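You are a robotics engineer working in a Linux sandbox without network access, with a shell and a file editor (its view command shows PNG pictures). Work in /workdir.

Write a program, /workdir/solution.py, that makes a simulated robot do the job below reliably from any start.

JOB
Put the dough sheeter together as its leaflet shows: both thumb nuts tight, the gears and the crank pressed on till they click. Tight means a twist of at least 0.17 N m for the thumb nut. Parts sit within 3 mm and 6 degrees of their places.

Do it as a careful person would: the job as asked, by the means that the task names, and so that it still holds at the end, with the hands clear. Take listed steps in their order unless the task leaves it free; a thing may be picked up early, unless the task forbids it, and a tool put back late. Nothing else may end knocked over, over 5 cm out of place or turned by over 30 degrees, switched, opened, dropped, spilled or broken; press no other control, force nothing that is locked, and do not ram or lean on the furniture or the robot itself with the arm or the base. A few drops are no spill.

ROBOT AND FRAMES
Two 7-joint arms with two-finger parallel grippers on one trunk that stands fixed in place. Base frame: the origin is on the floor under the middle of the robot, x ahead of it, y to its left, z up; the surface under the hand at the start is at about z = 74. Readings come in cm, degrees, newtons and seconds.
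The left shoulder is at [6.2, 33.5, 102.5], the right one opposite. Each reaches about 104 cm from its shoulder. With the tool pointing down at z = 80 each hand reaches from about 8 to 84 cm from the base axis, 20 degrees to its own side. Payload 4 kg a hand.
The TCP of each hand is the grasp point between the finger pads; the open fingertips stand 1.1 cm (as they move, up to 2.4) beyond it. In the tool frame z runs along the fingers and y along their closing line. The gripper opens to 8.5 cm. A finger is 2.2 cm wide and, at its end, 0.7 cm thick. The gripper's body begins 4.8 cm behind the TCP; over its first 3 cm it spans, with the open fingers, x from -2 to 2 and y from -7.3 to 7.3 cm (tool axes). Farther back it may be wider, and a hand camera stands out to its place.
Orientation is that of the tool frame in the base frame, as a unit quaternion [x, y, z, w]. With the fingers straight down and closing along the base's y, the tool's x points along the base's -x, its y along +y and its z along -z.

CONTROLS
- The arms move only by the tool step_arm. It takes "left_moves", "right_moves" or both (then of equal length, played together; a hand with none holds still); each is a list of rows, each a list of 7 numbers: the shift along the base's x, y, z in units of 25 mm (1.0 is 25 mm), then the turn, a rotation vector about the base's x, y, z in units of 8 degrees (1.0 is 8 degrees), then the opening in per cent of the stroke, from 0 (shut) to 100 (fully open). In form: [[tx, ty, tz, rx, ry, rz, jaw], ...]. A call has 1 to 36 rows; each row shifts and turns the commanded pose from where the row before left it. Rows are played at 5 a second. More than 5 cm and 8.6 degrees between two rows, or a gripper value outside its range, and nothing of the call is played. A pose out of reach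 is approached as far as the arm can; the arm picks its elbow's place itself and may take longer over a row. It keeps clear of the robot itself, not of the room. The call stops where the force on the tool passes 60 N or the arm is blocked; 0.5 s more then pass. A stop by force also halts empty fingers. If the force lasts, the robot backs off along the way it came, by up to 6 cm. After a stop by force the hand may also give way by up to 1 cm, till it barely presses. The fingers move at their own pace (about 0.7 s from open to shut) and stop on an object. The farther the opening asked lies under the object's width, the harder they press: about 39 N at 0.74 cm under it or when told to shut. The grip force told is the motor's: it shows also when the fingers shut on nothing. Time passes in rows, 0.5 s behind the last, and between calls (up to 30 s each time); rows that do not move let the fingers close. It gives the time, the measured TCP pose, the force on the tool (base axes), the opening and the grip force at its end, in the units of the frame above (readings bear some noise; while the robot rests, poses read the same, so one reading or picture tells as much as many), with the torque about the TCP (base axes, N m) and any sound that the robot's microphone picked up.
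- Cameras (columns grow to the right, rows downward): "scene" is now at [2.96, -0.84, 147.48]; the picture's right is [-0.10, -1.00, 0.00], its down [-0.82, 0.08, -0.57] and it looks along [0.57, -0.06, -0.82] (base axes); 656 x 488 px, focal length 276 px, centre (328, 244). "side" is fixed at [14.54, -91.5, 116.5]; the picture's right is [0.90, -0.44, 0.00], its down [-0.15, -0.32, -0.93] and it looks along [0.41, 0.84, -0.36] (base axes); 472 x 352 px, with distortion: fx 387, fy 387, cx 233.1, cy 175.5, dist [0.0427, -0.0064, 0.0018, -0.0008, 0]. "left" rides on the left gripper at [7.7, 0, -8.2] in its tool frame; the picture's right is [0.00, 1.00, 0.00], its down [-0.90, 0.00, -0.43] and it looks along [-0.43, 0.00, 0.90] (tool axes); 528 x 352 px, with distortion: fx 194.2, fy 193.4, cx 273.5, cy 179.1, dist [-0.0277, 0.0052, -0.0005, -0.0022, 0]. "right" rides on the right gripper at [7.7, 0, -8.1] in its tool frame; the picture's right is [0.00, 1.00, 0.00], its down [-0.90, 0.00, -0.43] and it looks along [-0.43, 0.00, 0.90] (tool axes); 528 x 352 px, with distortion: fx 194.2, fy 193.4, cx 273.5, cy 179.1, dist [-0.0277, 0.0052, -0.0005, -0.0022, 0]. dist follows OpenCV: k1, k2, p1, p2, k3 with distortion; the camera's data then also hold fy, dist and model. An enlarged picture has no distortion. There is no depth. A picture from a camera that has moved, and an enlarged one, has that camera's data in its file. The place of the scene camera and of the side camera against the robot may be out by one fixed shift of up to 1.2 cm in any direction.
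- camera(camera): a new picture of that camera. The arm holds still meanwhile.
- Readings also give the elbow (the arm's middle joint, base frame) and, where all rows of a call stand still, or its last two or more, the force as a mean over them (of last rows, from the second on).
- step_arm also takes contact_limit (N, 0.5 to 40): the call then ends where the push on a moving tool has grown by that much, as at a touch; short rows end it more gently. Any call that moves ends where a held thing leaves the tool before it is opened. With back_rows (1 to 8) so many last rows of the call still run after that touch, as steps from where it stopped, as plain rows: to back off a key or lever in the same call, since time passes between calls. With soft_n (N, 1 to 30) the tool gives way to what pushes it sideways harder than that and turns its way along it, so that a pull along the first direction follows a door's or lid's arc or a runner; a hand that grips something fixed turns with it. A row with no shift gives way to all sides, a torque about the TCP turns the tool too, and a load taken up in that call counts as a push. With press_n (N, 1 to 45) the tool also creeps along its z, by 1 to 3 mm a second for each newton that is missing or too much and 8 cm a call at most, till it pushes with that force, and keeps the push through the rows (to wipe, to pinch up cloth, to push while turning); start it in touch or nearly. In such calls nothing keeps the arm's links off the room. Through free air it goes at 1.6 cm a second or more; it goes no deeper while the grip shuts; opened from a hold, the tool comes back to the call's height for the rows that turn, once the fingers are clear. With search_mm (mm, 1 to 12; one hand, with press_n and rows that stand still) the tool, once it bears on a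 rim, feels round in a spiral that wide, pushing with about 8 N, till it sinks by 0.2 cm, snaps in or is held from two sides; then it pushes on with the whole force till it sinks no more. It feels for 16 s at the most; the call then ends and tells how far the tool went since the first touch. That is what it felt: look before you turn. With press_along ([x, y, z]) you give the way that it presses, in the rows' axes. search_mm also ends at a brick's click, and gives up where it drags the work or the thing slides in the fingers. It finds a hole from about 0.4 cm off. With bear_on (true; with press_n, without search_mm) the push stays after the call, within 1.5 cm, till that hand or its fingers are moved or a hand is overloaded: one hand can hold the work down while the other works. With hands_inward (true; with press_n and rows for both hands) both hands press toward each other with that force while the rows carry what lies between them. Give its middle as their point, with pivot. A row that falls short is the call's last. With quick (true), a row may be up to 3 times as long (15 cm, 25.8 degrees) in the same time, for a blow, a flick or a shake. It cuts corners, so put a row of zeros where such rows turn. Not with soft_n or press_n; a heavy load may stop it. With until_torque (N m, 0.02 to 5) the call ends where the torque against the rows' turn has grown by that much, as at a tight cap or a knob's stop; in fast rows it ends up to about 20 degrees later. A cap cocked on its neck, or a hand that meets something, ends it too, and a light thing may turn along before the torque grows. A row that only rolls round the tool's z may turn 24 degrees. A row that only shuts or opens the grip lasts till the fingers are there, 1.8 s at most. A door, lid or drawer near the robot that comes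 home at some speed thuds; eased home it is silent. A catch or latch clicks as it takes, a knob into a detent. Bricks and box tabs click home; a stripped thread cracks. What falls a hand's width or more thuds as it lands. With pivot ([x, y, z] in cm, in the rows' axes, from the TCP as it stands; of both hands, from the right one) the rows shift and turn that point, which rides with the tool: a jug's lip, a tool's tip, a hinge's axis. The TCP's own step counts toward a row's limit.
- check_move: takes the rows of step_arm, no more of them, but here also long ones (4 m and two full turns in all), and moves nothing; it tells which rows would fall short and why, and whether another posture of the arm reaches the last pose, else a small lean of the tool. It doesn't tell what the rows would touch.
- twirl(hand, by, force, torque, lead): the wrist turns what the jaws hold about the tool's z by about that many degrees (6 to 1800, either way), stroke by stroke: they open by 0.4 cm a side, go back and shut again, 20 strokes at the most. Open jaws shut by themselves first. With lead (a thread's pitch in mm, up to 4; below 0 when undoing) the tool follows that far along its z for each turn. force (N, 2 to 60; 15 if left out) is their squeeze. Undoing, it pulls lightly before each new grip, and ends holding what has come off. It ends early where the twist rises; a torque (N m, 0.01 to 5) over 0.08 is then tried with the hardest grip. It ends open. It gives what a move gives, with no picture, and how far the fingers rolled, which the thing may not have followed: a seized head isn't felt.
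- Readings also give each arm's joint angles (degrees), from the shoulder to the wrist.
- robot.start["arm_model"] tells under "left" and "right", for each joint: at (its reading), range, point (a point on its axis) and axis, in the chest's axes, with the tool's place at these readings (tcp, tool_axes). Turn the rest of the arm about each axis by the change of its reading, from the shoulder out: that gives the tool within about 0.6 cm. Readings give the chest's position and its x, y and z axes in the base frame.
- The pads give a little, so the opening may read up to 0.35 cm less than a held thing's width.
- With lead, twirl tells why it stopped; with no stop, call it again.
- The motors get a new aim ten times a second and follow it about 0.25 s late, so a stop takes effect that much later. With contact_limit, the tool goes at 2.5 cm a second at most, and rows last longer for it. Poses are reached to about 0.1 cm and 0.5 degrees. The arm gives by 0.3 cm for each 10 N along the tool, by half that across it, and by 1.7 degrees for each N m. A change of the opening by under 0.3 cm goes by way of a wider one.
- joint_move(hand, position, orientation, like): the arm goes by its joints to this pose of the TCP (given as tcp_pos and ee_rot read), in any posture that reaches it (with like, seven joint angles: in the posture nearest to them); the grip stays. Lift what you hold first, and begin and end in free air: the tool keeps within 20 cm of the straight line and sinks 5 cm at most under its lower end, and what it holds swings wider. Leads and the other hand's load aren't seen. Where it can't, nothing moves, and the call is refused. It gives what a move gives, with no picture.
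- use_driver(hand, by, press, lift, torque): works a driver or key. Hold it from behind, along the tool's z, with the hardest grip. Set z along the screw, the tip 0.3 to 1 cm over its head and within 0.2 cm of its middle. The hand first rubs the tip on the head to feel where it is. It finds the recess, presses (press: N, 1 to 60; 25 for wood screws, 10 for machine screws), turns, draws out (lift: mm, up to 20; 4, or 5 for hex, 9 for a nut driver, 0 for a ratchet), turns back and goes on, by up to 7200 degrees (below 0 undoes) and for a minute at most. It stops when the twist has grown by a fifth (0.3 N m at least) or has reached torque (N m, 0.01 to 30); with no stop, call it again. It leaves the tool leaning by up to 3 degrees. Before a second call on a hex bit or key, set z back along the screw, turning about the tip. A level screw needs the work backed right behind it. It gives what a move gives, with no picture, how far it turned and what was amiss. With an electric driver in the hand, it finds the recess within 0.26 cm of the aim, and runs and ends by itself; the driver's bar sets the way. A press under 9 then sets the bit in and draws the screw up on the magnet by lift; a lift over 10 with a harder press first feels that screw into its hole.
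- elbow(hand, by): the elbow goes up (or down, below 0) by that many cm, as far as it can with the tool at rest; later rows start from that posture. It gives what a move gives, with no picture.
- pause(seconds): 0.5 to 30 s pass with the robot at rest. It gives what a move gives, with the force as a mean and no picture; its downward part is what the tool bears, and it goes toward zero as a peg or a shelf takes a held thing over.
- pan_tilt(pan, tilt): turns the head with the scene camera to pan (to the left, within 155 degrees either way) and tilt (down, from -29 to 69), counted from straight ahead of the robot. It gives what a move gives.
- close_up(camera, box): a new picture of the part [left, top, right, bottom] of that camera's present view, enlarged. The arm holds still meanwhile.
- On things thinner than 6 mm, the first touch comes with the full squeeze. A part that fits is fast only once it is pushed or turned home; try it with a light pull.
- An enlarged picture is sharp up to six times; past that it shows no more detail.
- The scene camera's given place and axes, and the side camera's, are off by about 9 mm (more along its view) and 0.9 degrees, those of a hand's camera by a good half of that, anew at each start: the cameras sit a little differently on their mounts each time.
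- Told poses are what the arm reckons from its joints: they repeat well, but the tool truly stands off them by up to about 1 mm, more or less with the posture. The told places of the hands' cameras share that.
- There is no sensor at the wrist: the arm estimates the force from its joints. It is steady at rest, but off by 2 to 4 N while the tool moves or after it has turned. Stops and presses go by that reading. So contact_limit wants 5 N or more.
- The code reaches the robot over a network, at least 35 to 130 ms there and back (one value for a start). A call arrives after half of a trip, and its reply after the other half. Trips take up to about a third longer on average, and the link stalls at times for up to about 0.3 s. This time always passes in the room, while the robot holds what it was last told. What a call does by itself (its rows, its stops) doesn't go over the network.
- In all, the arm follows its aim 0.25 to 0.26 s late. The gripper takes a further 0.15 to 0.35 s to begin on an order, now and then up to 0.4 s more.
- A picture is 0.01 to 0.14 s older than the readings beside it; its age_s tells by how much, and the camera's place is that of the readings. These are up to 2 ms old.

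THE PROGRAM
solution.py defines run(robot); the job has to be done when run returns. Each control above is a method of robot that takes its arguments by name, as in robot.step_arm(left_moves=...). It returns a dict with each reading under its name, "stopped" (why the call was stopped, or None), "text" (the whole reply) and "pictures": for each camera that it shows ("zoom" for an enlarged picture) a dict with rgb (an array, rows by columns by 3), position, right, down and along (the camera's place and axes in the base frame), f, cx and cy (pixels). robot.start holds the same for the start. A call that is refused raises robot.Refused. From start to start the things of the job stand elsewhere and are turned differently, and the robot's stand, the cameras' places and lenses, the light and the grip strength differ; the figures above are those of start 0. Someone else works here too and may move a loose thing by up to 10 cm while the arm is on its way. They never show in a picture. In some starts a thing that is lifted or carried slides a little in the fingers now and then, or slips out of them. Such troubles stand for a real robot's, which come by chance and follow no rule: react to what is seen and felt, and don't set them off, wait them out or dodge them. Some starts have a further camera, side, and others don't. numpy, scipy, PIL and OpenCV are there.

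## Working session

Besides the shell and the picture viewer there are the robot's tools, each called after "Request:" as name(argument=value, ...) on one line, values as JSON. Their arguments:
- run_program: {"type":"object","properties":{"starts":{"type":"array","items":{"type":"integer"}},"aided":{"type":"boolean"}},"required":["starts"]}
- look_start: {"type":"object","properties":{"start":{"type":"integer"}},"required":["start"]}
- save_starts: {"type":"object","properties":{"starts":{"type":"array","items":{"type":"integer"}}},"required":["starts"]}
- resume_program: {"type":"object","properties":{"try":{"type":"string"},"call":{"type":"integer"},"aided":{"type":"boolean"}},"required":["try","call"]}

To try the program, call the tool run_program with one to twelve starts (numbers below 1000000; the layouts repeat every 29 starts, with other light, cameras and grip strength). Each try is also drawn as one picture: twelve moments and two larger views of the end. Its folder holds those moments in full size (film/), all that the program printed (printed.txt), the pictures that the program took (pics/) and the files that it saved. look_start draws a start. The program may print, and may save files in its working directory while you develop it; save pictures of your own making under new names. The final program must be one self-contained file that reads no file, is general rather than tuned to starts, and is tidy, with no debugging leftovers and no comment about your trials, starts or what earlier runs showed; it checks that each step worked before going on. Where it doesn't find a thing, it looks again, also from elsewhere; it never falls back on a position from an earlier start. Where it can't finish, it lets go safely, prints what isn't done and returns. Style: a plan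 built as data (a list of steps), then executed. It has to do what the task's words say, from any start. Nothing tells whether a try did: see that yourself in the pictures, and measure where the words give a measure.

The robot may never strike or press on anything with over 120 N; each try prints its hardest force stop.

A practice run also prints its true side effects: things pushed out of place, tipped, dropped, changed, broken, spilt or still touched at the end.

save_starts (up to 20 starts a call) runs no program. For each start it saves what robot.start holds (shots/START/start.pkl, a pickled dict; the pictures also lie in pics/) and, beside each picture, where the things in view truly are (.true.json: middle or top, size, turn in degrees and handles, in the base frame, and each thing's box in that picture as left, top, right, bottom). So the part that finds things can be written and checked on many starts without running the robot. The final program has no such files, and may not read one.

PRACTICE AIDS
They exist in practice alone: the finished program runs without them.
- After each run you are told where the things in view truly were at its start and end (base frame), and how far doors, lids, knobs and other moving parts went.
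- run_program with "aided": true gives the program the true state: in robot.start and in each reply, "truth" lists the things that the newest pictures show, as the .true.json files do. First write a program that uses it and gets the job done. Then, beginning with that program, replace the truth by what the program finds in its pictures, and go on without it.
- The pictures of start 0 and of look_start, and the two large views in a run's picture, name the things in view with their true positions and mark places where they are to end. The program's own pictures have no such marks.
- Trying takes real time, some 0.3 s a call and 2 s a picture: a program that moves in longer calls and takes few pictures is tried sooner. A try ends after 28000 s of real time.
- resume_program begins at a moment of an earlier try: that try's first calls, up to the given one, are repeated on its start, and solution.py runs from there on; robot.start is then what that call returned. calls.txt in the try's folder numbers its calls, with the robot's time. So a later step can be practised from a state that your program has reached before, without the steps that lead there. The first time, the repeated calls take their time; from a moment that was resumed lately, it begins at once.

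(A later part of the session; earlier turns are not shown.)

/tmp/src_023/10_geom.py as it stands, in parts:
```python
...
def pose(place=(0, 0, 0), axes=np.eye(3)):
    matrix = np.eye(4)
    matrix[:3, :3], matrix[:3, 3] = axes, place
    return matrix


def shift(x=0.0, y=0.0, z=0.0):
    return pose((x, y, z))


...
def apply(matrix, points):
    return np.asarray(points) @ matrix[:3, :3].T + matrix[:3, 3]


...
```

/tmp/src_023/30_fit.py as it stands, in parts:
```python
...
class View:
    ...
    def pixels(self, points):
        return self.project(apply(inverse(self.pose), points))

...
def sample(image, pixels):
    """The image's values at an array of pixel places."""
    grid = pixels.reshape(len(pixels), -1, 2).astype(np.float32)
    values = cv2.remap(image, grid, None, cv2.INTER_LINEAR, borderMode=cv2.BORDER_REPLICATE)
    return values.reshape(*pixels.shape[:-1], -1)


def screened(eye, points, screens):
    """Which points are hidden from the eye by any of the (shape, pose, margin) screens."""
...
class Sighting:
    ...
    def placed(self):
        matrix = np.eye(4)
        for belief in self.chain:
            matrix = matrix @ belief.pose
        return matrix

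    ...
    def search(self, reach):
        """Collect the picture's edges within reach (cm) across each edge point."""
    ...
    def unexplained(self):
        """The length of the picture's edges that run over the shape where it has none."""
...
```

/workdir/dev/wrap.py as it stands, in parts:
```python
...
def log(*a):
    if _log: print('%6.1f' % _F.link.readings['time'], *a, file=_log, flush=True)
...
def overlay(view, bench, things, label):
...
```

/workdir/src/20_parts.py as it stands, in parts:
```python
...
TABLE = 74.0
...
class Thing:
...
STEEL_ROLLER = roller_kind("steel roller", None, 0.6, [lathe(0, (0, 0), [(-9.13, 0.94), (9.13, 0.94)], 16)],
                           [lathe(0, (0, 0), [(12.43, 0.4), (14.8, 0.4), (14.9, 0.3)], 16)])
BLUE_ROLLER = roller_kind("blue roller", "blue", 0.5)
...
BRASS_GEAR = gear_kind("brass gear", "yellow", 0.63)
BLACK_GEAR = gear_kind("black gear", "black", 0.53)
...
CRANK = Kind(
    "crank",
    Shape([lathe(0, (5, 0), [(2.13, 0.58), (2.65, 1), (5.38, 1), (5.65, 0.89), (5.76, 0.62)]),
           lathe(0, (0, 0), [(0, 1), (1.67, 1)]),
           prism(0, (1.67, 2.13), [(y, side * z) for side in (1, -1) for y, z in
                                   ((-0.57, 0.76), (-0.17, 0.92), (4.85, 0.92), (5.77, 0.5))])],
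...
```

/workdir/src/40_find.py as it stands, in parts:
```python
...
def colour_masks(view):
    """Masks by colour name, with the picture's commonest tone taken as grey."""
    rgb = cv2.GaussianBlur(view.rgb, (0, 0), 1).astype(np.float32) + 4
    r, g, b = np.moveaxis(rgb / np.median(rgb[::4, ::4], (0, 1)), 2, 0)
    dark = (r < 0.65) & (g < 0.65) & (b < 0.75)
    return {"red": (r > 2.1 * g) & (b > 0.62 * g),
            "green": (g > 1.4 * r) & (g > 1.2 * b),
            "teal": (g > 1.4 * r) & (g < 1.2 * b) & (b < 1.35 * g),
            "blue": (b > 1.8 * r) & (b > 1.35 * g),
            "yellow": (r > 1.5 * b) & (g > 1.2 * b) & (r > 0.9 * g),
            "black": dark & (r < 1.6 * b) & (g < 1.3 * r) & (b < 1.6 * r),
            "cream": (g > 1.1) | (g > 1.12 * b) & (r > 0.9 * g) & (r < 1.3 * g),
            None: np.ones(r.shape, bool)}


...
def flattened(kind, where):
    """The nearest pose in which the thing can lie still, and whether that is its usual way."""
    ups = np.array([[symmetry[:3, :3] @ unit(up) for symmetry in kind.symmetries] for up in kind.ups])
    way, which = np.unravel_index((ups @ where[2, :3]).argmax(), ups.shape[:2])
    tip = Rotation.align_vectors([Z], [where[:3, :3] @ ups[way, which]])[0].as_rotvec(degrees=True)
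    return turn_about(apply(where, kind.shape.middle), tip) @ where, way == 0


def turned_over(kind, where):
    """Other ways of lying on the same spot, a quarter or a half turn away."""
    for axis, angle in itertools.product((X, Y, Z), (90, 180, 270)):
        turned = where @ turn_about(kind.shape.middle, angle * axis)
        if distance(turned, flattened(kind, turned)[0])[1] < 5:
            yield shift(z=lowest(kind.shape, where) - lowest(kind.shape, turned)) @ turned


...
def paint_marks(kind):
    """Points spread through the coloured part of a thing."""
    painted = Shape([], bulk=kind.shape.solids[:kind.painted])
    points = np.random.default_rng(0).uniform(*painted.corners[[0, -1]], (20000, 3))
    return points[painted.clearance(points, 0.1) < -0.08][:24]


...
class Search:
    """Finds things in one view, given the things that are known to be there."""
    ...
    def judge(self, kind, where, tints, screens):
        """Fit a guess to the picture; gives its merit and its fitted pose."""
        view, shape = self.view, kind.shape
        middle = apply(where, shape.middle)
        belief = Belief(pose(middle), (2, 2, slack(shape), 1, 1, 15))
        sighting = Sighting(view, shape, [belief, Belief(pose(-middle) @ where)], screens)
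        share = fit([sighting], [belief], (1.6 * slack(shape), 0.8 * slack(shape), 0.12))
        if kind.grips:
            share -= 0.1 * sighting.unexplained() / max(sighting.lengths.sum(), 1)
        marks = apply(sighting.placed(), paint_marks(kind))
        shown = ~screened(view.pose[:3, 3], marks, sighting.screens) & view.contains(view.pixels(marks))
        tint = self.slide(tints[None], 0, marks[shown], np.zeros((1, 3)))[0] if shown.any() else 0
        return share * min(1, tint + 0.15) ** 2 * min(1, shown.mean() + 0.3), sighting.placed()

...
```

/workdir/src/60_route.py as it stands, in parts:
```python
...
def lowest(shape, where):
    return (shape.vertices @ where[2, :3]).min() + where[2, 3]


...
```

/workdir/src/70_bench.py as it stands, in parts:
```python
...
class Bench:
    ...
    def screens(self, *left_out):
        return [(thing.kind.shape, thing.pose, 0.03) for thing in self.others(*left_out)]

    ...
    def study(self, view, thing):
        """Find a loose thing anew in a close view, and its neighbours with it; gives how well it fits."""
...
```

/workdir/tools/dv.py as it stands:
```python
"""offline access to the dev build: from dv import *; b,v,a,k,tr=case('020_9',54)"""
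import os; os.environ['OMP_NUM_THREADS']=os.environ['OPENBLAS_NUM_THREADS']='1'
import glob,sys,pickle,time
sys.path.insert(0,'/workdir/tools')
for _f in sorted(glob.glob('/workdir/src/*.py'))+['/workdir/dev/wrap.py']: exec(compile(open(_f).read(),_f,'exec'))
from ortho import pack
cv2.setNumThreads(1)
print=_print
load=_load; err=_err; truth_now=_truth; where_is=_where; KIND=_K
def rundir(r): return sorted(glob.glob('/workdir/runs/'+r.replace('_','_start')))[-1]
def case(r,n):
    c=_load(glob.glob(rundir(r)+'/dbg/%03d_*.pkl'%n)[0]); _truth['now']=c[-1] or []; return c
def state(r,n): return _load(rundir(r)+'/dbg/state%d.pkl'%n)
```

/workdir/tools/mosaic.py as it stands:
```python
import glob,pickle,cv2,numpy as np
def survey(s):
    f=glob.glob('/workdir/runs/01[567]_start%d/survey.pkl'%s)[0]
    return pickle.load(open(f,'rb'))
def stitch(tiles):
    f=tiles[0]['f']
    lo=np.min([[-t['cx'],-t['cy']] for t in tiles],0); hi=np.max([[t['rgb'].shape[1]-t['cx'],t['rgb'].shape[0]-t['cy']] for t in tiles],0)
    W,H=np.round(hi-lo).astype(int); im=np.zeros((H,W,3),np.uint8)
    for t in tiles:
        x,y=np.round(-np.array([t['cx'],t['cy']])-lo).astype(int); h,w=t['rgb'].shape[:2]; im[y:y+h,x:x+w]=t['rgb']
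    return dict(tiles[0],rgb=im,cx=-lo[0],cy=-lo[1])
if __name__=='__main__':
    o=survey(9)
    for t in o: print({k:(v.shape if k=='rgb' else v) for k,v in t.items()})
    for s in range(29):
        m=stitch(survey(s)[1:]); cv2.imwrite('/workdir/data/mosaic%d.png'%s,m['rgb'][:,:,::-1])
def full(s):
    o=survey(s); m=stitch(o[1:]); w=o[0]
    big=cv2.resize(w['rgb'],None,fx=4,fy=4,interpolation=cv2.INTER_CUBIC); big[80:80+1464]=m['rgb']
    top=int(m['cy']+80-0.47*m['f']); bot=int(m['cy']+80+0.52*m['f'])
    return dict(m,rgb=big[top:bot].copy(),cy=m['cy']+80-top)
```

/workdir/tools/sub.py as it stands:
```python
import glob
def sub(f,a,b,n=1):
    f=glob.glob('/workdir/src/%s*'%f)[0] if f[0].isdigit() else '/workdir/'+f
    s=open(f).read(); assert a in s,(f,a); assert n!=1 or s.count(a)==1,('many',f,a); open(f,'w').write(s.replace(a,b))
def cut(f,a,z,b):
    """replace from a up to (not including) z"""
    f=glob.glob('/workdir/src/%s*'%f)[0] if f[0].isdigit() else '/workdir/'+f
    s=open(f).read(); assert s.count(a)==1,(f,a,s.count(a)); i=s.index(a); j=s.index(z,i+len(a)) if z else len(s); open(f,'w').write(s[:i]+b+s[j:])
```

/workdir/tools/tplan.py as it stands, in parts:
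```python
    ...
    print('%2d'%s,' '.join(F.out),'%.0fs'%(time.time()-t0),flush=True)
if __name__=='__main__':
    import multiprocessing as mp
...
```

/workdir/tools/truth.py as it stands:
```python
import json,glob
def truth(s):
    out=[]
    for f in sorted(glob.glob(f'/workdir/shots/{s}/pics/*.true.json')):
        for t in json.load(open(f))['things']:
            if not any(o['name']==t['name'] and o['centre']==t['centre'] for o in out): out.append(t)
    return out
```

```bash
cd /workdir && cat > tools/tcase.py <<'E'
"""re-run recorded study/settle cases; prints those far from the truth"""
import sys; sys.path.insert(0,'/workdir/tools')
import dv
from dv import *
import re
def one(f):
    b,v,a,k,tr=load(f); dv._truth['now']=tr or []; name=f.split('_',2)[-1][:-4]; t=a[0]; t0=time.time()
    r=getattr(b,name)(v,*a,**k); e=err(t)
    m=re.match(r'ERR \[(.*)\] tilt (\d+)',e)
    if not m: return (r>t.kind.plain,f,t.kind.name,r,'no truth')
    d=np.linalg.norm(np.array(m[1].split(),float)); tilt=np.degrees(np.arccos(np.clip(t.pose[2,2],-1,1)))
    bad=d>0.45 or r<t.kind.plain or (abs(tilt-int(m[2]))>12 and t.kind not in (STEEL_ROLLER,BLUE_ROLLER,BRASS_GEAR,BLACK_GEAR,CRANK))
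    return bad,f[14:].replace('start','').replace('/dbg',''),t.kind.name,round(r,2),e,'my tilt %.0f'%tilt,'%.0fs'%(time.time()-t0)
if __name__=='__main__':
    import multiprocessing as mp
    fs=[f for r in sys.argv[1:] for f in sorted(glob.glob(rundir(r)+'/dbg/*_study.pkl'))]
    with mp.Pool(2) as p:
        R=p.map(one,fs,1)
    for r in R:
        if r[0]: print(*r[1:])
    print(len(R),'cases')
E
time python3 tools/tcase.py 023_0 023_17 023_28 023_10
```

```text
023_0/022_study.pkl steel roller 0.33 ERR [-0.4   0.18 -0.52] tilt 90 my tilt 0 1s
023_17/049_study.pkl bearing block 0 ERR [ 0.08 -0.02  0.01] tilt 90 my tilt 90 1s
023_17/052_study.pkl bearing block 0 ERR [-0.2   0.04  0.5 ] tilt 90 my tilt 90 1s
023_17/055_study.pkl bearing block 0 ERR [-0.19  0.04  0.5 ] tilt 90 my tilt 90 1s
023_17/058_study.pkl bearing block 0 ERR [-0.2   0.04  0.51] tilt 90 my tilt 90 1s
023_17/065_study.pkl bearing block 0.36 ERR [19.89  1.23  5.13] tilt 0 my tilt 86 2s
023_28/074_study.pkl feed shelf 0.43 ERR [0.1  0.1  0.05] tilt 0 my tilt 180 1s
/workdir/runs/023_start28/dbg/161_study.pkl black gear 0.36807107542209855 no truth
/workdir/runs/023_start28/dbg/182_study.pkl crank 0.608972352906875 no truth
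023_10/009_study.pkl bearing cap 0.49 ERR [-0.33 -0.13  0.07] tilt 0 my tilt 166 2s
/workdir/runs/023_start10/dbg/189_study.pkl crank 0.5750373029299369 no truth
/workdir/runs/023_start10/dbg/192_study.pkl crank 0.7299408116791845 no truth
77 cases
real	0m53.904s
user	1m42.894s
sys	0m0.389s
```

```bash
cd /workdir && cat src/30_fit.py | sed -n 1,190p
```

```text
# ---------------------------------------------------------------------------
# Fitting shapes to pictures
# ---------------------------------------------------------------------------

LEAST_MERIT = 0.3


class Belief:
    """A pose, and how far it may be off (three shifts and three turns, own axes)."""

    def __init__(self, matrix, spread=(0,) * 6):
        self.pose = self.prior = matrix
        self.spread = np.array(spread, float)


class View:
    """A picture without distortion, taken by a camera that sits at mount on a carrier."""

    def __init__(self, picture, carrier, mount):
        self.rgb = picture["rgb"]
        self.smooth = cv2.GaussianBlur(np.sqrt(self.rgb.astype(np.float32) + 8) * 24, (0, 0), 0.8)
        self.focal = picture["f"]
        self.centre = np.array([picture["cx"], picture["cy"]]) - 0.5
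        self.size = np.array(self.rgb.shape[1::-1])
        self.carrier, self.mount = carrier, mount
        self.screens = []

    @property
    def pose(self):
        return self.carrier.pose @ self.mount.pose

    @property
    def projection(self):
        lens = np.diag([self.focal, self.focal, 1.0])
        lens[:2, 2] = self.centre
        return lens @ inverse(self.pose)[:3]

    def edge_pixels(self):
        slopes = (cv2.Sobel(self.smooth, -1, *way).astype(np.int16) for way in ((1, 0), (0, 1)))
        return np.argwhere(cv2.Canny(*slopes, 40, 70, L2gradient=True))[:, ::-1]

    def rays(self, pixels):
        return np.insert((pixels - self.centre) / self.focal, 2, 1, axis=-1) @ self.pose[:3, :3].T

    def project(self, local):
        return local[..., :2] / np.maximum(local[..., 2:], 0.5) * self.focal + self.centre

    def pixels(self, points):
        return self.project(apply(inverse(self.pose), points))

    def contains(self, pixels, border=3):
        return ((pixels > border) & (pixels < self.size - 1 - border)).all(-1)


def sample(image, pixels):
    """The image's values at an array of pixel places."""
    grid = pixels.reshape(len(pixels), -1, 2).astype(np.float32)
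    values = cv2.remap(image, grid, None, cv2.INTER_LINEAR, borderMode=cv2.BORDER_REPLICATE)
    return values.reshape(*pixels.shape[:-1], -1)


def screened(eye, points, screens):
    """Which points are hidden from the eye by any of the (shape, pose, margin) screens."""
    hidden = np.zeros(len(points), bool)
    for shape, where, margin in screens:
        back = inverse(where)
        hidden |= shape.hides(apply(back, eye), apply(back, points), margin)
    return hidden


class Sighting:
    """One shape in one view. Its pose is the product of the beliefs in chain."""

    def __init__(self, view, shape, chain, screens=()):
        self.view, self.shape, self.chain = view, shape, chain
        self.screens = list(screens) + view.screens

    def placed(self):
        matrix = np.eye(4)
        for belief in self.chain:
            matrix = matrix @ belief.pose
        return matrix

    def to_camera(self):
        return inverse(self.view.pose) @ self.placed()

    def outline(self):
        """Choose the edge points that show, and find their pixels and directions."""
        view, matrix = self.view, self.to_camera()
        which = self.shape.edges_seen(inverse(matrix)[:3, 3])
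        which = which[view.contains(view.project(apply(matrix, self.shape.points[which])))]
        world = apply(self.placed(), self.shape.points[which])
        which = which[~screened(view.pose[:3, 3], world, self.screens)]
        self.which, self.points = which, self.shape.points[which]
        local = apply(matrix, self.points)
        self.pixels = view.project(local)
        along = view.project(apply(matrix, self.points + self.shape.pieces[which])) - self.pixels
        self.scale = view.focal / np.maximum(local[:, 2], 0.5)
        self.lengths = np.linalg.norm(along, axis=1) / self.scale
        self.normals = unit(along)[:, ::-1] * [1, -1]

    def search(self, reach):
        """Collect the picture's edges within reach (cm) across each edge point."""
        self.outline()
        if not len(self.points):
            self.offsets = self.strengths = np.zeros((0, 1))
            return
        half = int(np.clip(reach * np.median(self.scale), 2, 60)) + 3
        steps = np.arange(-half, half + 1)
        line = self.pixels[:, None] + steps[:, None] * self.normals[:, None]
        aside = (self.normals[:, ::-1] * [1.5, -1.5])[:, None]
        strips = [sample(self.view.smooth, line + k * aside) for k in (-1, 0, 1)]
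        mean = sum(strips) / 3
        across = np.linalg.norm(mean[:, 2:] - mean[:, :-2], axis=2) / 2
        along = np.linalg.norm(strips[2] - strips[0], axis=2)[:, 2:-2] / 3
        before, here, after = across[:, :-2], across[:, 1:-1], across[:, 2:]
        nearby = cv2.dilate(here, np.ones((1, 9), np.uint8))
        peak = (here > before) & (here >= after) & (here > 1.6 * along) & (here > 0.4 * nearby)
        peak &= self.view.contains(line[:, 2:-2])
        strengths = peak * here ** 2 / (here ** 2 + 6.0 ** 2) * (0.6 + 0.4 * here / (here + 25))
        offsets = steps[2:-2] + peak * (after - before) / np.maximum(4 * here - 2 * (before + after), 1e-6)
        best = np.argsort(-strengths, axis=1)[:, :4]
        self.strengths = np.take_along_axis(strengths, best, 1)
        self.offsets = np.take_along_axis(offsets, best, 1)

    def moved(self):
        """How far each edge point has moved across its edge since the search, in pixels."""
        pixels = self.view.project(apply(self.to_camera(), self.points))
        return ((pixels - self.pixels) * self.normals).sum(1)

    def matches(self, blur):
        """Each point's miss (pixels) and how well it is matched, for a tolerance of blur (cm)."""
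        misses = self.offsets - self.moved()[:, None]
        width = np.maximum(blur * self.scale, 0.9)[:, None]
        merit = self.strengths / (1 + (misses / width) ** 2 / 2) ** 2
        best = merit.argmax(1)[:, None]
        return np.take_along_axis(misses, best, 1)[:, 0], merit.max(1)

    def share(self):
        """How well the edges are matched; those that run alike count less, lest they outvote the rest."""
        bins = np.round(heading(self.normals.T) / 15).astype(int) % 12
        sums = np.bincount(bins, self.lengths, 12)
        weights = self.lengths / (1 + sums + 0.6 * (np.roll(sums, 1) + np.roll(sums, -1)))[bins] ** 0.75
        return self.matches(0.05)[1] @ weights / max(weights.sum(), 2)

    def unexplained(self):
        """The length of the picture's edges that run over the shape where it has none."""
        if not len(self.points):
            return 0
        view, eye, pixels = self.view, self.view.pose[:3, 3], self.view.edge_pixels
        corners = view.pixels(apply(self.placed(), self.shape.corners))
        pixels = pixels[((pixels > corners.min(0)) & (pixels < corners.max(0))).all(1)]
        pixels = pixels[screened(eye, eye + 200 * view.rays(pixels), [(self.shape, self.placed(), -0.05)])]
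        apart, neighbour = KDTree(self.pixels).query(pixels)
        scale = self.scale[neighbour]
        hidden = screened(eye, eye + view.rays(pixels) * view.focal / scale[:, None],
                          [(shape, where, 0.15) for shape, where, _ in self.screens])
        return (1 / scale)[(apart > 2 + 0.16 * scale) & ~hidden].sum()


def fit(sightings, beliefs, reaches=(0.6, 0.25, 0.12)):
    """Move the beliefs till the shapes' edges lie on the pictures' edges; gives how well they do."""
    freedoms = [(b, k) for b in beliefs for k in np.flatnonzero(b.spread)]
    spreads = np.array([b.spread[k] for b, k in freedoms])
    for reach in reaches:
        for sighting in sightings:
            sighting.search(reach)
        slopes = [np.zeros((len(s.points), len(freedoms))) for s in sightings]
        for column, (belief, k) in enumerate(freedoms):
            kept, belief.pose = belief.pose, belief.pose @ nudge(np.eye(6)[k] * 0.01)
            for s, slope in zip(sightings, slopes):
                if belief in (s.view.carrier, s.view.mount, *s.chain):
                    slope[:, column] = s.moved() / 0.01
            belief.pose = kept
        for blur in np.geomspace(0.7, 0.25, 5 if freedoms else 0) * reach:
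            strayed = np.concatenate([difference(b.prior, b.pose)[b.spread > 0] for b in beliefs])
            matrix, pull = np.diag(spreads ** -2), -strayed / spreads ** 2
            for s, slope in zip(sightings, slopes):
                misses, merit = s.matches(blur)
                weights = merit * s.lengths / (0.5 ** 2 + ((0.02 + 0.3 * blur) * s.scale) ** 2)
                matrix += slope.T @ (slope * weights[:, None])
                pull += slope.T @ (weights * misses)
            steps = iter(np.linalg.solve(matrix, pull))
            for belief in beliefs:
                belief.pose = belief.pose @ nudge([next(steps) if s else 0 for s in belief.spread])
    lengths = np.array([s.lengths.sum() for s in sightings])
    return lengths @ [s.share() for s in sightings] / max(lengths.sum(), 1)
```

```bash
cd /workdir && cat > tools/cv.py <<'E'
"""re-run cases RUN:N and draw crops"""
import sys; sys.path.insert(0,'/workdir/tools')
import dv
from dv import *
ims=[]
for a in sys.argv[1:]:
    r,n=a.split(':'); f=glob.glob(rundir(r)+'/dbg/%03d_*.pkl'%int(n))[0]; b,v,aa,k,tr=case(r,int(n)); t=aa[0]
    print('before',where_is(t)); s=getattr(b,os.path.basename(f)[4:-4])(v,*aa,**k); print(a,s,where_is(t),err(t))
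    im,_=overlay(v,b,[t],''); sc=im.shape[1]/v.rgb.shape[1]; raw=cv2.resize(v.rgb[:,:,::-1],im.shape[1::-1])
    c=v.pixels(t.middle)*sc; h=int(1.5*t.kind.shape.radius*v.focal/np.linalg.norm(v.pose[:3,3]-t.middle)*sc)
    ims.append(np.vstack([cv2.resize(cv2.getRectSubPix(i,(2*h,2*h),tuple(map(float,c))),(380,380),interpolation=cv2.INTER_CUBIC) for i in (raw,im)]))
cv2.imwrite('/workdir/view/a.png',np.hstack(ims))
E
python3 tools/cv.py 023_28:74 023_10:9 023_17:49
```

```text
before [ 41.13 -34.23  74.98] yaw 8.0 up [0.01 0.   1.  ] low -0.07
023_28:74 0.42545217327678836 [ 35.2  -32.4   75.05] yaw 8.0 up [-0.  0. -1.] low 0.01 ERR [0.1  0.1  0.05] tilt 0
before [48.19  7.95 76.04] yaw 178.5 up [-0. -0.  1.] low -0.16
023_10:9 0.48985666362619673 [47.77  7.87 76.27] yaw -178.6 up [ 0.07 -0.23 -0.97] low -0.14 ERR [-0.33 -0.13  0.07] tilt 0
before [ 44.28 -10.12  75.61] yaw -179.9 up [-0.  1. -0.] low 0.00
023_17:49 0 [ 44.28 -10.12  75.61] yaw -179.9 up [-0.  1. -0.] low 0.00 ERR [ 0.08 -0.02  0.01] tilt 90
```

View /workdir/view/a.png

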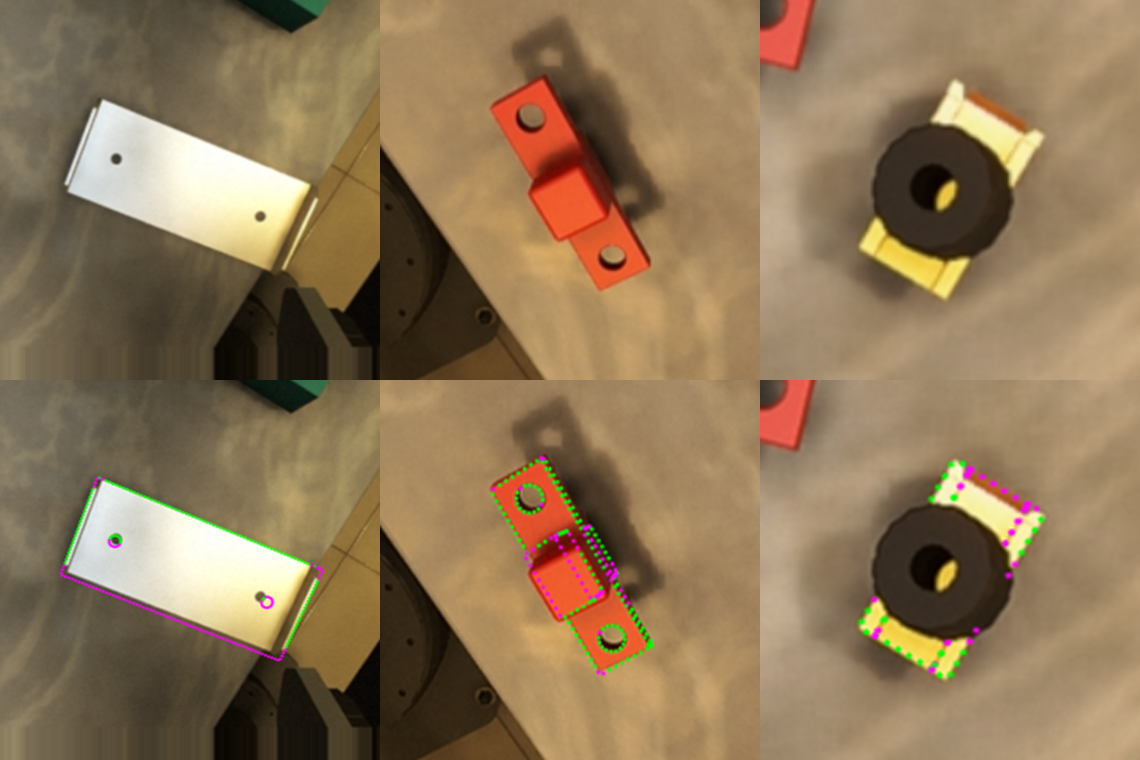

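```bash
cd /workdir && cat > /tmp/t2.py <<'E'
import sys; sys.path.insert(0,'/workdir/tools')
import dv
from dv import *
J=Search.judge
def j(s,k,w,t,sc):
    r=J(s,k,w,t,sc)
    if k is K: L.append((r[0],len(L),where_is(Thing(k,r[1]))))
    return r
Search.judge=j
for a in sys.argv[1:]:
    r,n=a.split(':'); b,v,aa,k,tr=case(r,int(n)); t=aa[0]; K=t.kind; L=[]
    print(a,b.study(v,t),where_is(t),len(L))
    for l in sorted(L)[::-1][:7]+L[-1:]: print('  %.2f'%l[0],*l[1:])
E
python3 /tmp/t2.py 023_28:74 023_10:9
```

```text
023_28:74 0.42545217327678836 [ 35.2  -32.4   75.05] yaw 8.0 up [-0.  0. -1.] low 0.01 29
  0.64 22 [ 35.39 -32.41  73.36] yaw 8.0 up [ 0.02  0.   -1.  ] low -1.84
  0.64 0 [ 35.41 -32.41  73.43] yaw -172.0 up [-0.02 -0.   -1.  ] low -1.76
  0.63 24 [ 35.4  -32.41  73.36] yaw 8.0 up [ 0.02  0.   -1.  ] low -1.84
  0.63 1 [ 35.4  -32.41  73.4 ] yaw -172.0 up [-0.02 -0.   -1.  ] low -1.76
  0.62 17 [ 35.4  -32.4   73.28] yaw 8.1 up [ 0. -0. -1.] low -1.74
  0.62 18 [ 35.4  -32.4   73.28] yaw 8.1 up [ 0. -0. -1.] low -1.74
  0.62 15 [ 35.4  -32.4   73.27] yaw 8.1 up [-0.   -0.01 -1.  ] low -1.75
  -0.02 28 [ 41.17 -34.44  74.85] yaw 10.9 up [0.01 0.   1.  ] low -0.20
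023_10:9 0.48985666362619673 [47.77  7.87 76.27] yaw -178.6 up [ 0.07 -0.23 -0.97] low -0.14 41
  0.62 0 [55.91 -3.55 76.05] yaw 66.8 up [0. 0. 1.] low -0.14
  0.19 3 [47.99  7.96 77.09] yaw 178.4 up [-0.02 -0.   -1.  ] low 0.88
  0.18 26 [47.99  7.95 77.07] yaw -1.5 up [-0.01  0.   -1.  ] low 0.86
  0.18 25 [47.99  7.95 77.06] yaw -1.5 up [-0.02  0.   -1.  ] low 0.85
  0.18 27 [48.01  7.96 77.11] yaw -1.5 up [-0.02  0.   -1.  ] low 0.91
  0.18 31 [48.07  8.02 76.36] yaw -1.7 up [0.01 0.01 1.  ] low 0.15
  0.17 8 [48.05  8.01 77.29] yaw 178.3 up [-0.02  0.   -1.  ] low 1.08
  0.15 40 [48.    7.96 76.11] yaw 178.4 up [-0. -0.  1.] low -0.09
```

```bash
cd /workdir && cat > /tmp/t3.py <<'E'
import sys; sys.path.insert(0,'/workdir/tools')
import dv
from dv import *
def one(f):
    try: b,v,a,k,tr=load(f)
    except Exception as e: return []
    t=a[0]
    if not t.kind.colour: return []
    rgb = cv2.GaussianBlur(v.rgb, (0, 0), 1).astype(np.float32) + 4; med=np.median(rgb[::4, ::4], (0, 1))
    m=apply(t.pose,paint_marks(t.kind)); m=m[~screened(v.pose[:3,3],m,b.screens(t)+v.screens)]
    if len(m)<5: return []
    p=v.pixels(m); c=np.median(sample(rgb,p[:,None])[:,0]/med,0); mk=sample(colour_masks(v)[t.kind.colour].astype(np.float32),p[:,None]).mean()
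    return [(t.kind.colour,t.kind.name,f[14:].replace('start','').replace('/dbg','')[:-11],mk,c,med)]
import multiprocessing as mp
fs=[]
for f in sorted(glob.glob('/workdir/runs/02[0-9]*/dbg/*_study.pkl')):
    n=int(os.path.basename(f)[:3]); g=[x for d in (1,2) for x in glob.glob(os.path.dirname(f)+'/%03d_settle.pkl'%(n+d))]; fs+=g[:1]
with mp.Pool(2) as p: R=sum(p.map(one,fs),[])
print(len(R))
for r in sorted(R,key=lambda r:r[:3]):
    if r[3]<0.8: print(*r[:3],'%.2f'%r[3],r[4],'r/g %.2f b/g %.2f'%(r[4][0]/r[4][1],r[4][2]/r[4][1]),r[5])
for col in {r[0] for r in R}:
    c=np.array([r[4] for r in R if r[0]==col]); print(col,'r/g',np.percentile(c[:,0]/c[:,1],[0,5,50,95,100]),'b/g',np.percentile(c[:,2]/c[:,1],[0,5,50,95,100]),'g',np.percentile(c[:,1],[0,5,50,95,100]))
E
python3 /tmp/t3.py
```

```text
119
black black gear 023_10/162 0.70 [0.24 0.19 0.15] r/g 1.29 b/g 0.77 [155. 128. 100.]
black black gear 023_28/155 0.74 [0.24 0.2  0.17] r/g 1.23 b/g 0.85 [116. 101.  81.]
black tie bar 023_0/105 0.76 [0.48 0.45 0.41] r/g 1.07 b/g 0.92 [178. 156. 122.]
black tie bar 023_0/107 0.76 [0.48 0.44 0.4 ] r/g 1.09 b/g 0.90 [170. 149. 117.]
black tie bar 023_0/109 0.76 [0.48 0.44 0.4 ] r/g 1.09 b/g 0.90 [182. 159. 125.]
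black tie bar 023_0/111 0.76 [0.49 0.45 0.41] r/g 1.09 b/g 0.91 [180. 158. 124.]
red bearing cap 021_0/010 0.74 [1.48 0.69 0.76] r/g 2.16 b/g 1.11 [157. 125.  81.]
red bearing cap 021_3/082 0.73 [1.47 0.25 0.16] r/g 5.93 b/g 0.64 [114.  89.  58.]
red bearing cap 023_0/010 0.66 [1.47 0.69 0.78] r/g 2.14 b/g 1.13 [163. 130.  83.]
red bearing cap 023_10/010 0.41 [1.45 0.7  0.57] r/g 2.07 b/g 0.82 [159. 123.  82.]
red gear guard 023_28/174 0.79 [0.68 0.28 0.26] r/g 2.45 b/g 0.94 [127. 111.  86.]
yellow bearing block 020_4/028 0.71 [1.03 0.77 0.29] r/g 1.34 b/g 0.38 [147. 121.  92.]
yellow bearing block 020_9/037 0.74 [1.46 1.35 0.74] r/g 1.08 b/g 0.54 [149. 133.  96.]
yellow bearing block 021_17/010 0.45 [0.89 0.79 0.73] r/g 1.13 b/g 0.93 [178. 145. 114.]
yellow bearing block 021_9/028 0.54 [1.51 1.6  1.02] r/g 0.94 b/g 0.64 [157. 137.  95.]
yellow bearing block 023_0/034 0.46 [1.51 1.52 1.2 ] r/g 0.99 b/g 0.79 [150. 132.  97.]
yellow bearing block 023_0/043 0.68 [0.96 0.68 0.26] r/g 1.42 b/g 0.39 [132. 111.  74.]
yellow bearing block 023_10/053 0.63 [1.03 0.6  0.25] r/g 1.72 b/g 0.42 [162. 128.  88.]
yellow bearing block 023_17/010 0.48 [0.99 0.74 0.65] r/g 1.35 b/g 0.88 [178. 145. 114.]
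yellow bearing block 023_17/066 0.60 [0.81 0.7  0.51] r/g 1.15 b/g 0.74 [176. 155. 130.]
green r/g [0.4  0.44 0.54 0.56 0.57] b/g [0.49 0.49 0.52 0.59 0.63] g [0.52 0.57 0.65 0.72 0.72]
red r/g [2.07 2.14 2.66 4.18 5.93] b/g [0.64 0.83 0.97 1.22 1.27] g [0.25 0.25 0.5  0.7  0.71]
black r/g [0.84 0.92 1.04 1.12 1.29] b/g [0.69 0.78 0.97 1.21 1.28] g [0.19 0.2  0.45 0.53 0.57]
yellow r/g [0.94 0.99 1.29 1.7  2.  ] b/g [0.2  0.21 0.42 0.83 0.93] g [0.35 0.41 0.76 1.78 1.95]
blue r/g [0.6  0.6  0.66 0.68 0.68] b/g [1.72 1.72 1.85 1.92 1.95] g [0.65 0.65 0.69 0.73 0.73]
```

```bash
cd /workdir && cat > /tmp/e7.py <<'E'
import sys; sys.path.insert(0,'/workdir/tools')
from sub import *
sub('40','"red": (r > 2.1 * g) & (b > 0.62 * g),','"red": (r > 1.65 * g) & (r * b > 1.2 * g * g),')
sub('40','dark & (r < 1.6 * b) &','dark & (r < 1.5 * b + 0.08) &')
sub('40','yield shift(z=lowest(kind.shape, where) - lowest(kind.shape, turned)) @ turned','yield shift(z=max(TABLE, lowest(kind.shape, where)) - lowest(kind.shape, turned)) @ turned')
sub('40','''            share -= 0.1 * sighting.unexplained() / max(sighting.lengths.sum(), 1)
''','''            share -= 0.1 * sighting.unexplained() / max(sighting.lengths.sum(), 1)
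            share *= 1 if flattened(kind, sighting.placed())[1] else 0.95
''')
E
python3 /tmp/e7.py; time python3 tools/tcase.py 023_0 023_17 023_28 023_10 021_9 021_3 021_0 021_17 020_9 2>&1 | grep -v "no truth" | tail -30; cat tools/tfind.py
```

```text
023_0/022_study.pkl steel roller 0.33 ERR [-0.4   0.18 -0.52] tilt 90 my tilt 0 1s
023_17/049_study.pkl bearing block 0 ERR [ 0.08 -0.02  0.01] tilt 90 my tilt 90 1s
023_17/052_study.pkl bearing block 0 ERR [-0.2   0.04  0.5 ] tilt 90 my tilt 90 1s
023_17/055_study.pkl bearing block 0 ERR [-0.19  0.04  0.5 ] tilt 90 my tilt 90 1s
023_17/058_study.pkl bearing block 0 ERR [-0.2   0.04  0.51] tilt 90 my tilt 90 1s
023_17/065_study.pkl bearing block 0.36 ERR [19.89  1.23  5.13] tilt 0 my tilt 86 1s
021_9/030_study.pkl bearing block 0 ERR [-1.31  7.48  0.03] tilt 0 my tilt 0 0s
021_3/081_study.pkl bearing cap 0.57 ERR [-0.25 -0.07 -0.4 ] tilt 42 my tilt 41 1s
127 cases
import sys; sys.path.insert(0,'/workdir/tools')
import dv
from dv import *
from mosaic import full
from truth import truth
for a in sys.argv[1:]:
    if '=' in a: exec(a,dv.__dict__)
TN=dv._TN
def one(s):
    m=full(s); H=Head(None); v=View(m,Belief(told_pose(m)),H.mount); T=truth(s); t=time.time()
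    S=Search(v); out=[]; B=Bench(); B.add_found(S,LEAFLET,TABLE_LOW+BACK_ROW,TABLE_HIGH+BACK_ROW); B.find_frame(S,TABLE_LOW,TABLE_HIGH)
    f=[x for x in T if x['name']=='sheeter frame'][0]; true=on_table(pose(f['centre'])@turn(Z*f['yaw'])@pose(-FRAME.shape.middle))
    out.append('FLIP' if distance(true,B.frame.pose)[1]>90 else '    ')
    try: H.align(v,B.frame.pose,true)
    except Setback: out.append('ALIGN')
    B.things=[]; B.place_frame(true); known=B.things
    for k in KINDS:
        r=S.find(k,known,*np.array([TABLE_LOW, TABLE_HIGH]) + BACK_ROW * (k is LEAFLET),k.count)
        for i in range(k.count):
            if i>=len(r): out.append('--  '); continue
            merit,w=r[i]; e=' '; th=Thing(k,w)
            d=[np.linalg.norm((th.middle-x['centre'])) for x in T if x['name']==TN.get(k.name,k.name)]
            if d and min(d)>1.5 and len(d)==k.count and k is not CRANK: e='*' if min(d)>3 else '+'
            if merit>(.28 if k.grips else .22): known.append(th)
            out.append('%2.0f%s'%(100*merit,e))
    print('%2d'%s,''.join(out).replace(' (','('),'%.0fs'%(time.time()-t),flush=True)
    pickle.dump([(t.kind.name,t.pose) for t in known],open('/workdir/data/found%d.pkl'%s,'wb'))
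    cv2.imwrite('/workdir/view/found%d.png'%s,overlay(v,B,known,str(s))[0])
if __name__=='__main__':
    import multiprocessing as mp
    print('       '+''.join(k.name[:3*k.count-1].ljust(3*k.count) for k in KINDS))
    with mp.Pool(2) as p: p.map(one,[int(a) for a in sys.argv[1:] if '=' not in a] or range(29),1)
real	1m22.708s
user	2m39.669s
sys	0m0.362s
```

```bash
cd /workdir && python3 /tmp/t2.py 023_0:22; python3 tools/cv.py 023_0:22 021_3:81; tools/l 023_0 4 4 | head -30; cp -r data /tmp/data_bak; (python3 tools/tfind.py > /tmp/tfind.txt 2>&1 &)
```

```text
023_0:22 0.3348077412103139 [52.1  15.68 75.98] yaw 0.8 up [ 0. -0.  1.] low -0.03 20
  0.25 0 [51.77 15.7  75.48] yaw 0.8 up [-0.01  0.    1.  ] low -0.57
  0.24 19 [51.82 15.69 75.66] yaw 0.8 up [ 0. -0.  1.] low -0.38
  0.24 1 [52.07 15.68 75.88] yaw 0.8 up [-0. -0.  1.] low -0.14
  0.24 7 [47.61 15.67 75.37] yaw -178.7 up [0.01 0.   1.  ] low -0.73
  0.23 9 [47.63 15.67 75.41] yaw -178.7 up [0.01 0.   1.  ] low -0.69
  0.23 17 [52.07 15.68 76.  ] yaw 0.8 up [ 0.01 -0.    1.  ] low -0.10
  0.23 3 [47.71 15.67 75.55] yaw -178.7 up [0. 0. 1.] low -0.47
  0.24 19 [51.82 15.69 75.66] yaw 0.8 up [ 0. -0.  1.] low -0.38
before [52.5  15.54 76.53] yaw 0.2 up [ 0. -0.  1.] low 0.48
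023_0:22 0.3348077412103139 [52.1  15.68 75.98] yaw 0.8 up [ 0. -0.  1.] low -0.03 ERR [-0.4   0.18 -0.52] tilt 90
before [24.95 18.08 76.21] yaw -94.2 up [0.   0.66 0.75] low -0.20
021_3:81 0.5712611814354639 [24.85 18.03 75.9 ] yaw -93.8 up [-0.    0.65  0.76] low -0.52 ERR [-0.25 -0.07 -0.4 ] tilt 42
 204.1 STEP 4 call 86 real 322 cpu 87: lay the steel roller in the lower slots
 210.1 #24 settle steel roller .33/64 d[.04 -. -. .14 .52 .01] [52.1 15.68 75.98] yaw .8 low -.03 ERR [-.4 .18 -.52]
 210.1 tip_merit .15 ERR [-.4 .18 -.52]
 210.1 tip_merit .01 ERR [-4.5 .13 -.52]
 216.6 #25 settle steel roller .39/55 d[.4 -.07 .51 . .17 -.09] [52.5 15.61 76.49] yaw .7 low .47 ERR [. .11 -.01]
 216.6 pick steel roller False w 5.51
 222.0 #26 settle steel roller .36/57 d[-.02 .02 -.01 -. -.02 -.02] [52.48 15.63 76.48] yaw .6 low .47 ERR [-.02 .13 -.02]
 231.9 pick steel roller True w 4.00
 234.0 #27 track_hold steel roller .59/40 d[.1 -. -.06 -.1 -.04 .2 ] ERR [.02 .02 .04]
 240.8 #29 track_hold steel roller .48/40 d[.01 -. .01 -.01 -.14 -.03] ERR [.02 -.02 .02]
 246.1 c109 left {'contact_limit': 7} [48.09, -8.07, 82.0] F [1.1, -.6, -2.5] T [.2, .08, -.01] w 4.0 14: TOUCH 
 246.1 feel_home tool-goal in frame [-. -.01 . ] rot [-.02 -.01 -.09]
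 249.0 #32 seat_miss steel roller .44/56 d[-. .02 -. .08 -.22 -.16] [.04 .18] ERR [.03 .03 . ]
```

View /workdir/view/a.png

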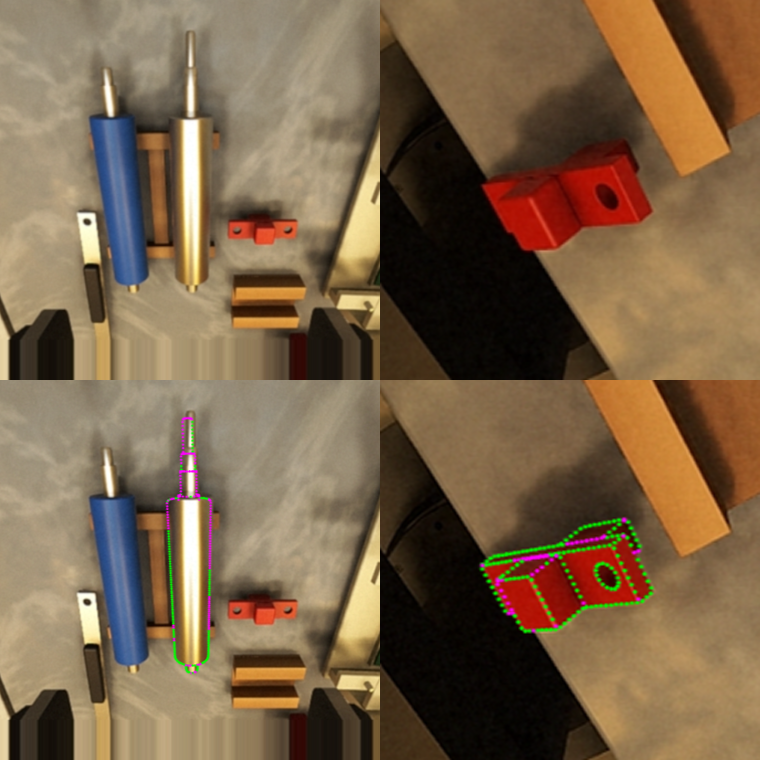

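```bash
cd /workdir && cat > tools/shares.py <<'E'
import re,glob,sys,collections
D=collections.defaultdict(list)
for f in [f for a in sys.argv[1:] for f in glob.glob('/workdir/runs/%s*/log.txt'%a)]:
    for l in open(f):
        m=re.search(r'#\d+ (settle|track_hold|seat_miss|track_frame) ([a-z ]+) ([\d.]+)/',l)
        if m: D[m[2],m[1]].append(int(100*float(m[3])))
for k in sorted({k[0] for k in D}): print(k.ljust(14),*['%s %s med %d |'%(w[:6],sorted(D[k,w])[:4],sorted(D[k,w])[len(D[k,w])//2]) for w in ('settle','track_hold','seat_miss','track_frame') if (k,w) in D])
E
python3 tools/shares.py 021 023; grep -h tip_merit runs/02[13]*/log.txt | awk '{printf "%s ", $3; if (NR%2==0) printf "| "}'
```

```text
bearing block  settle [35, 44, 55, 55] med 66 | track_ [45, 46, 52, 53] med 60 | seat_m [50, 57, 59, 59] med 62 |
bearing cap    settle [4, 50, 52, 52] med 65 | track_ [51, 52, 55, 55] med 61 | seat_m [52, 55, 57, 59] med 62 |
black gear     settle [37, 43, 45, 46] med 54 | track_ [42, 42, 44, 45] med 45 | seat_m [38, 40, 41] med 40 |
blue roller    settle [45, 48, 48, 51] med 55 | track_ [52, 59, 60, 61] med 62 | seat_m [52, 53, 56, 57] med 56 |
brass gear     settle [47, 50, 52, 55] med 59 | track_ [11, 12, 48, 48] med 51 | seat_m [48, 48, 49] med 48 |
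crank          settle [60, 60, 61, 62] med 67 | track_ [60, 63, 66, 67] med 67 | seat_m [8, 49, 51] med 49 |
feed shelf     settle [61, 62, 64, 65] med 75 | track_ [49, 50, 54, 54] med 59 | seat_m [59, 61, 61, 62] med 64 |
frame          track_ [35, 36, 36, 38] med 52 |
gear guard     settle [51, 52, 55, 56] med 61 | track_ [53, 56, 61, 64] med 64 | seat_m [50, 56, 59, 60] med 59 |
scraper        settle [49, 50, 52, 52] med 59 | track_ [51, 55, 57, 60] med 62 | seat_m [36, 38, 41, 41] med 41 |
steel roller   settle [32, 33, 34, 36] med 41 | track_ [38, 41, 45, 48] med 53 | seat_m [44, 47, 47, 48] med 48 |
thumb nut      settle [66, 69, 72, 73] med 80 | track_ [63, 67, 69, 69] med 73 | seat_m [48, 55, 56, 56] med 65 |
tie bar        settle [57, 64, 71, 71] med 74 | track_ [63, 64, 64, 65] med 65 | seat_m [69, 69, 72] med 69 |
0.50 0.04 | 0.45 0.04 | 0.54 0.01 | 0.53 0.03 | 0.15 0.01 | 0.56 0.02 | 0.52 0.02 | 0.61 0.02 | 0.19 0.43 | 0.26 0.44 | 0.32 0.35 | 0.31 0.37 | 0.53 0.17 | 0.53 0.01 | 0.45 0.04 | 0.59 0.07 | 0.48 0.01 | 0.20 0.50 | 0.28 0.27 | 0.83 0.62 | 0.77 0.40 | 0.45 0.21 | 
```

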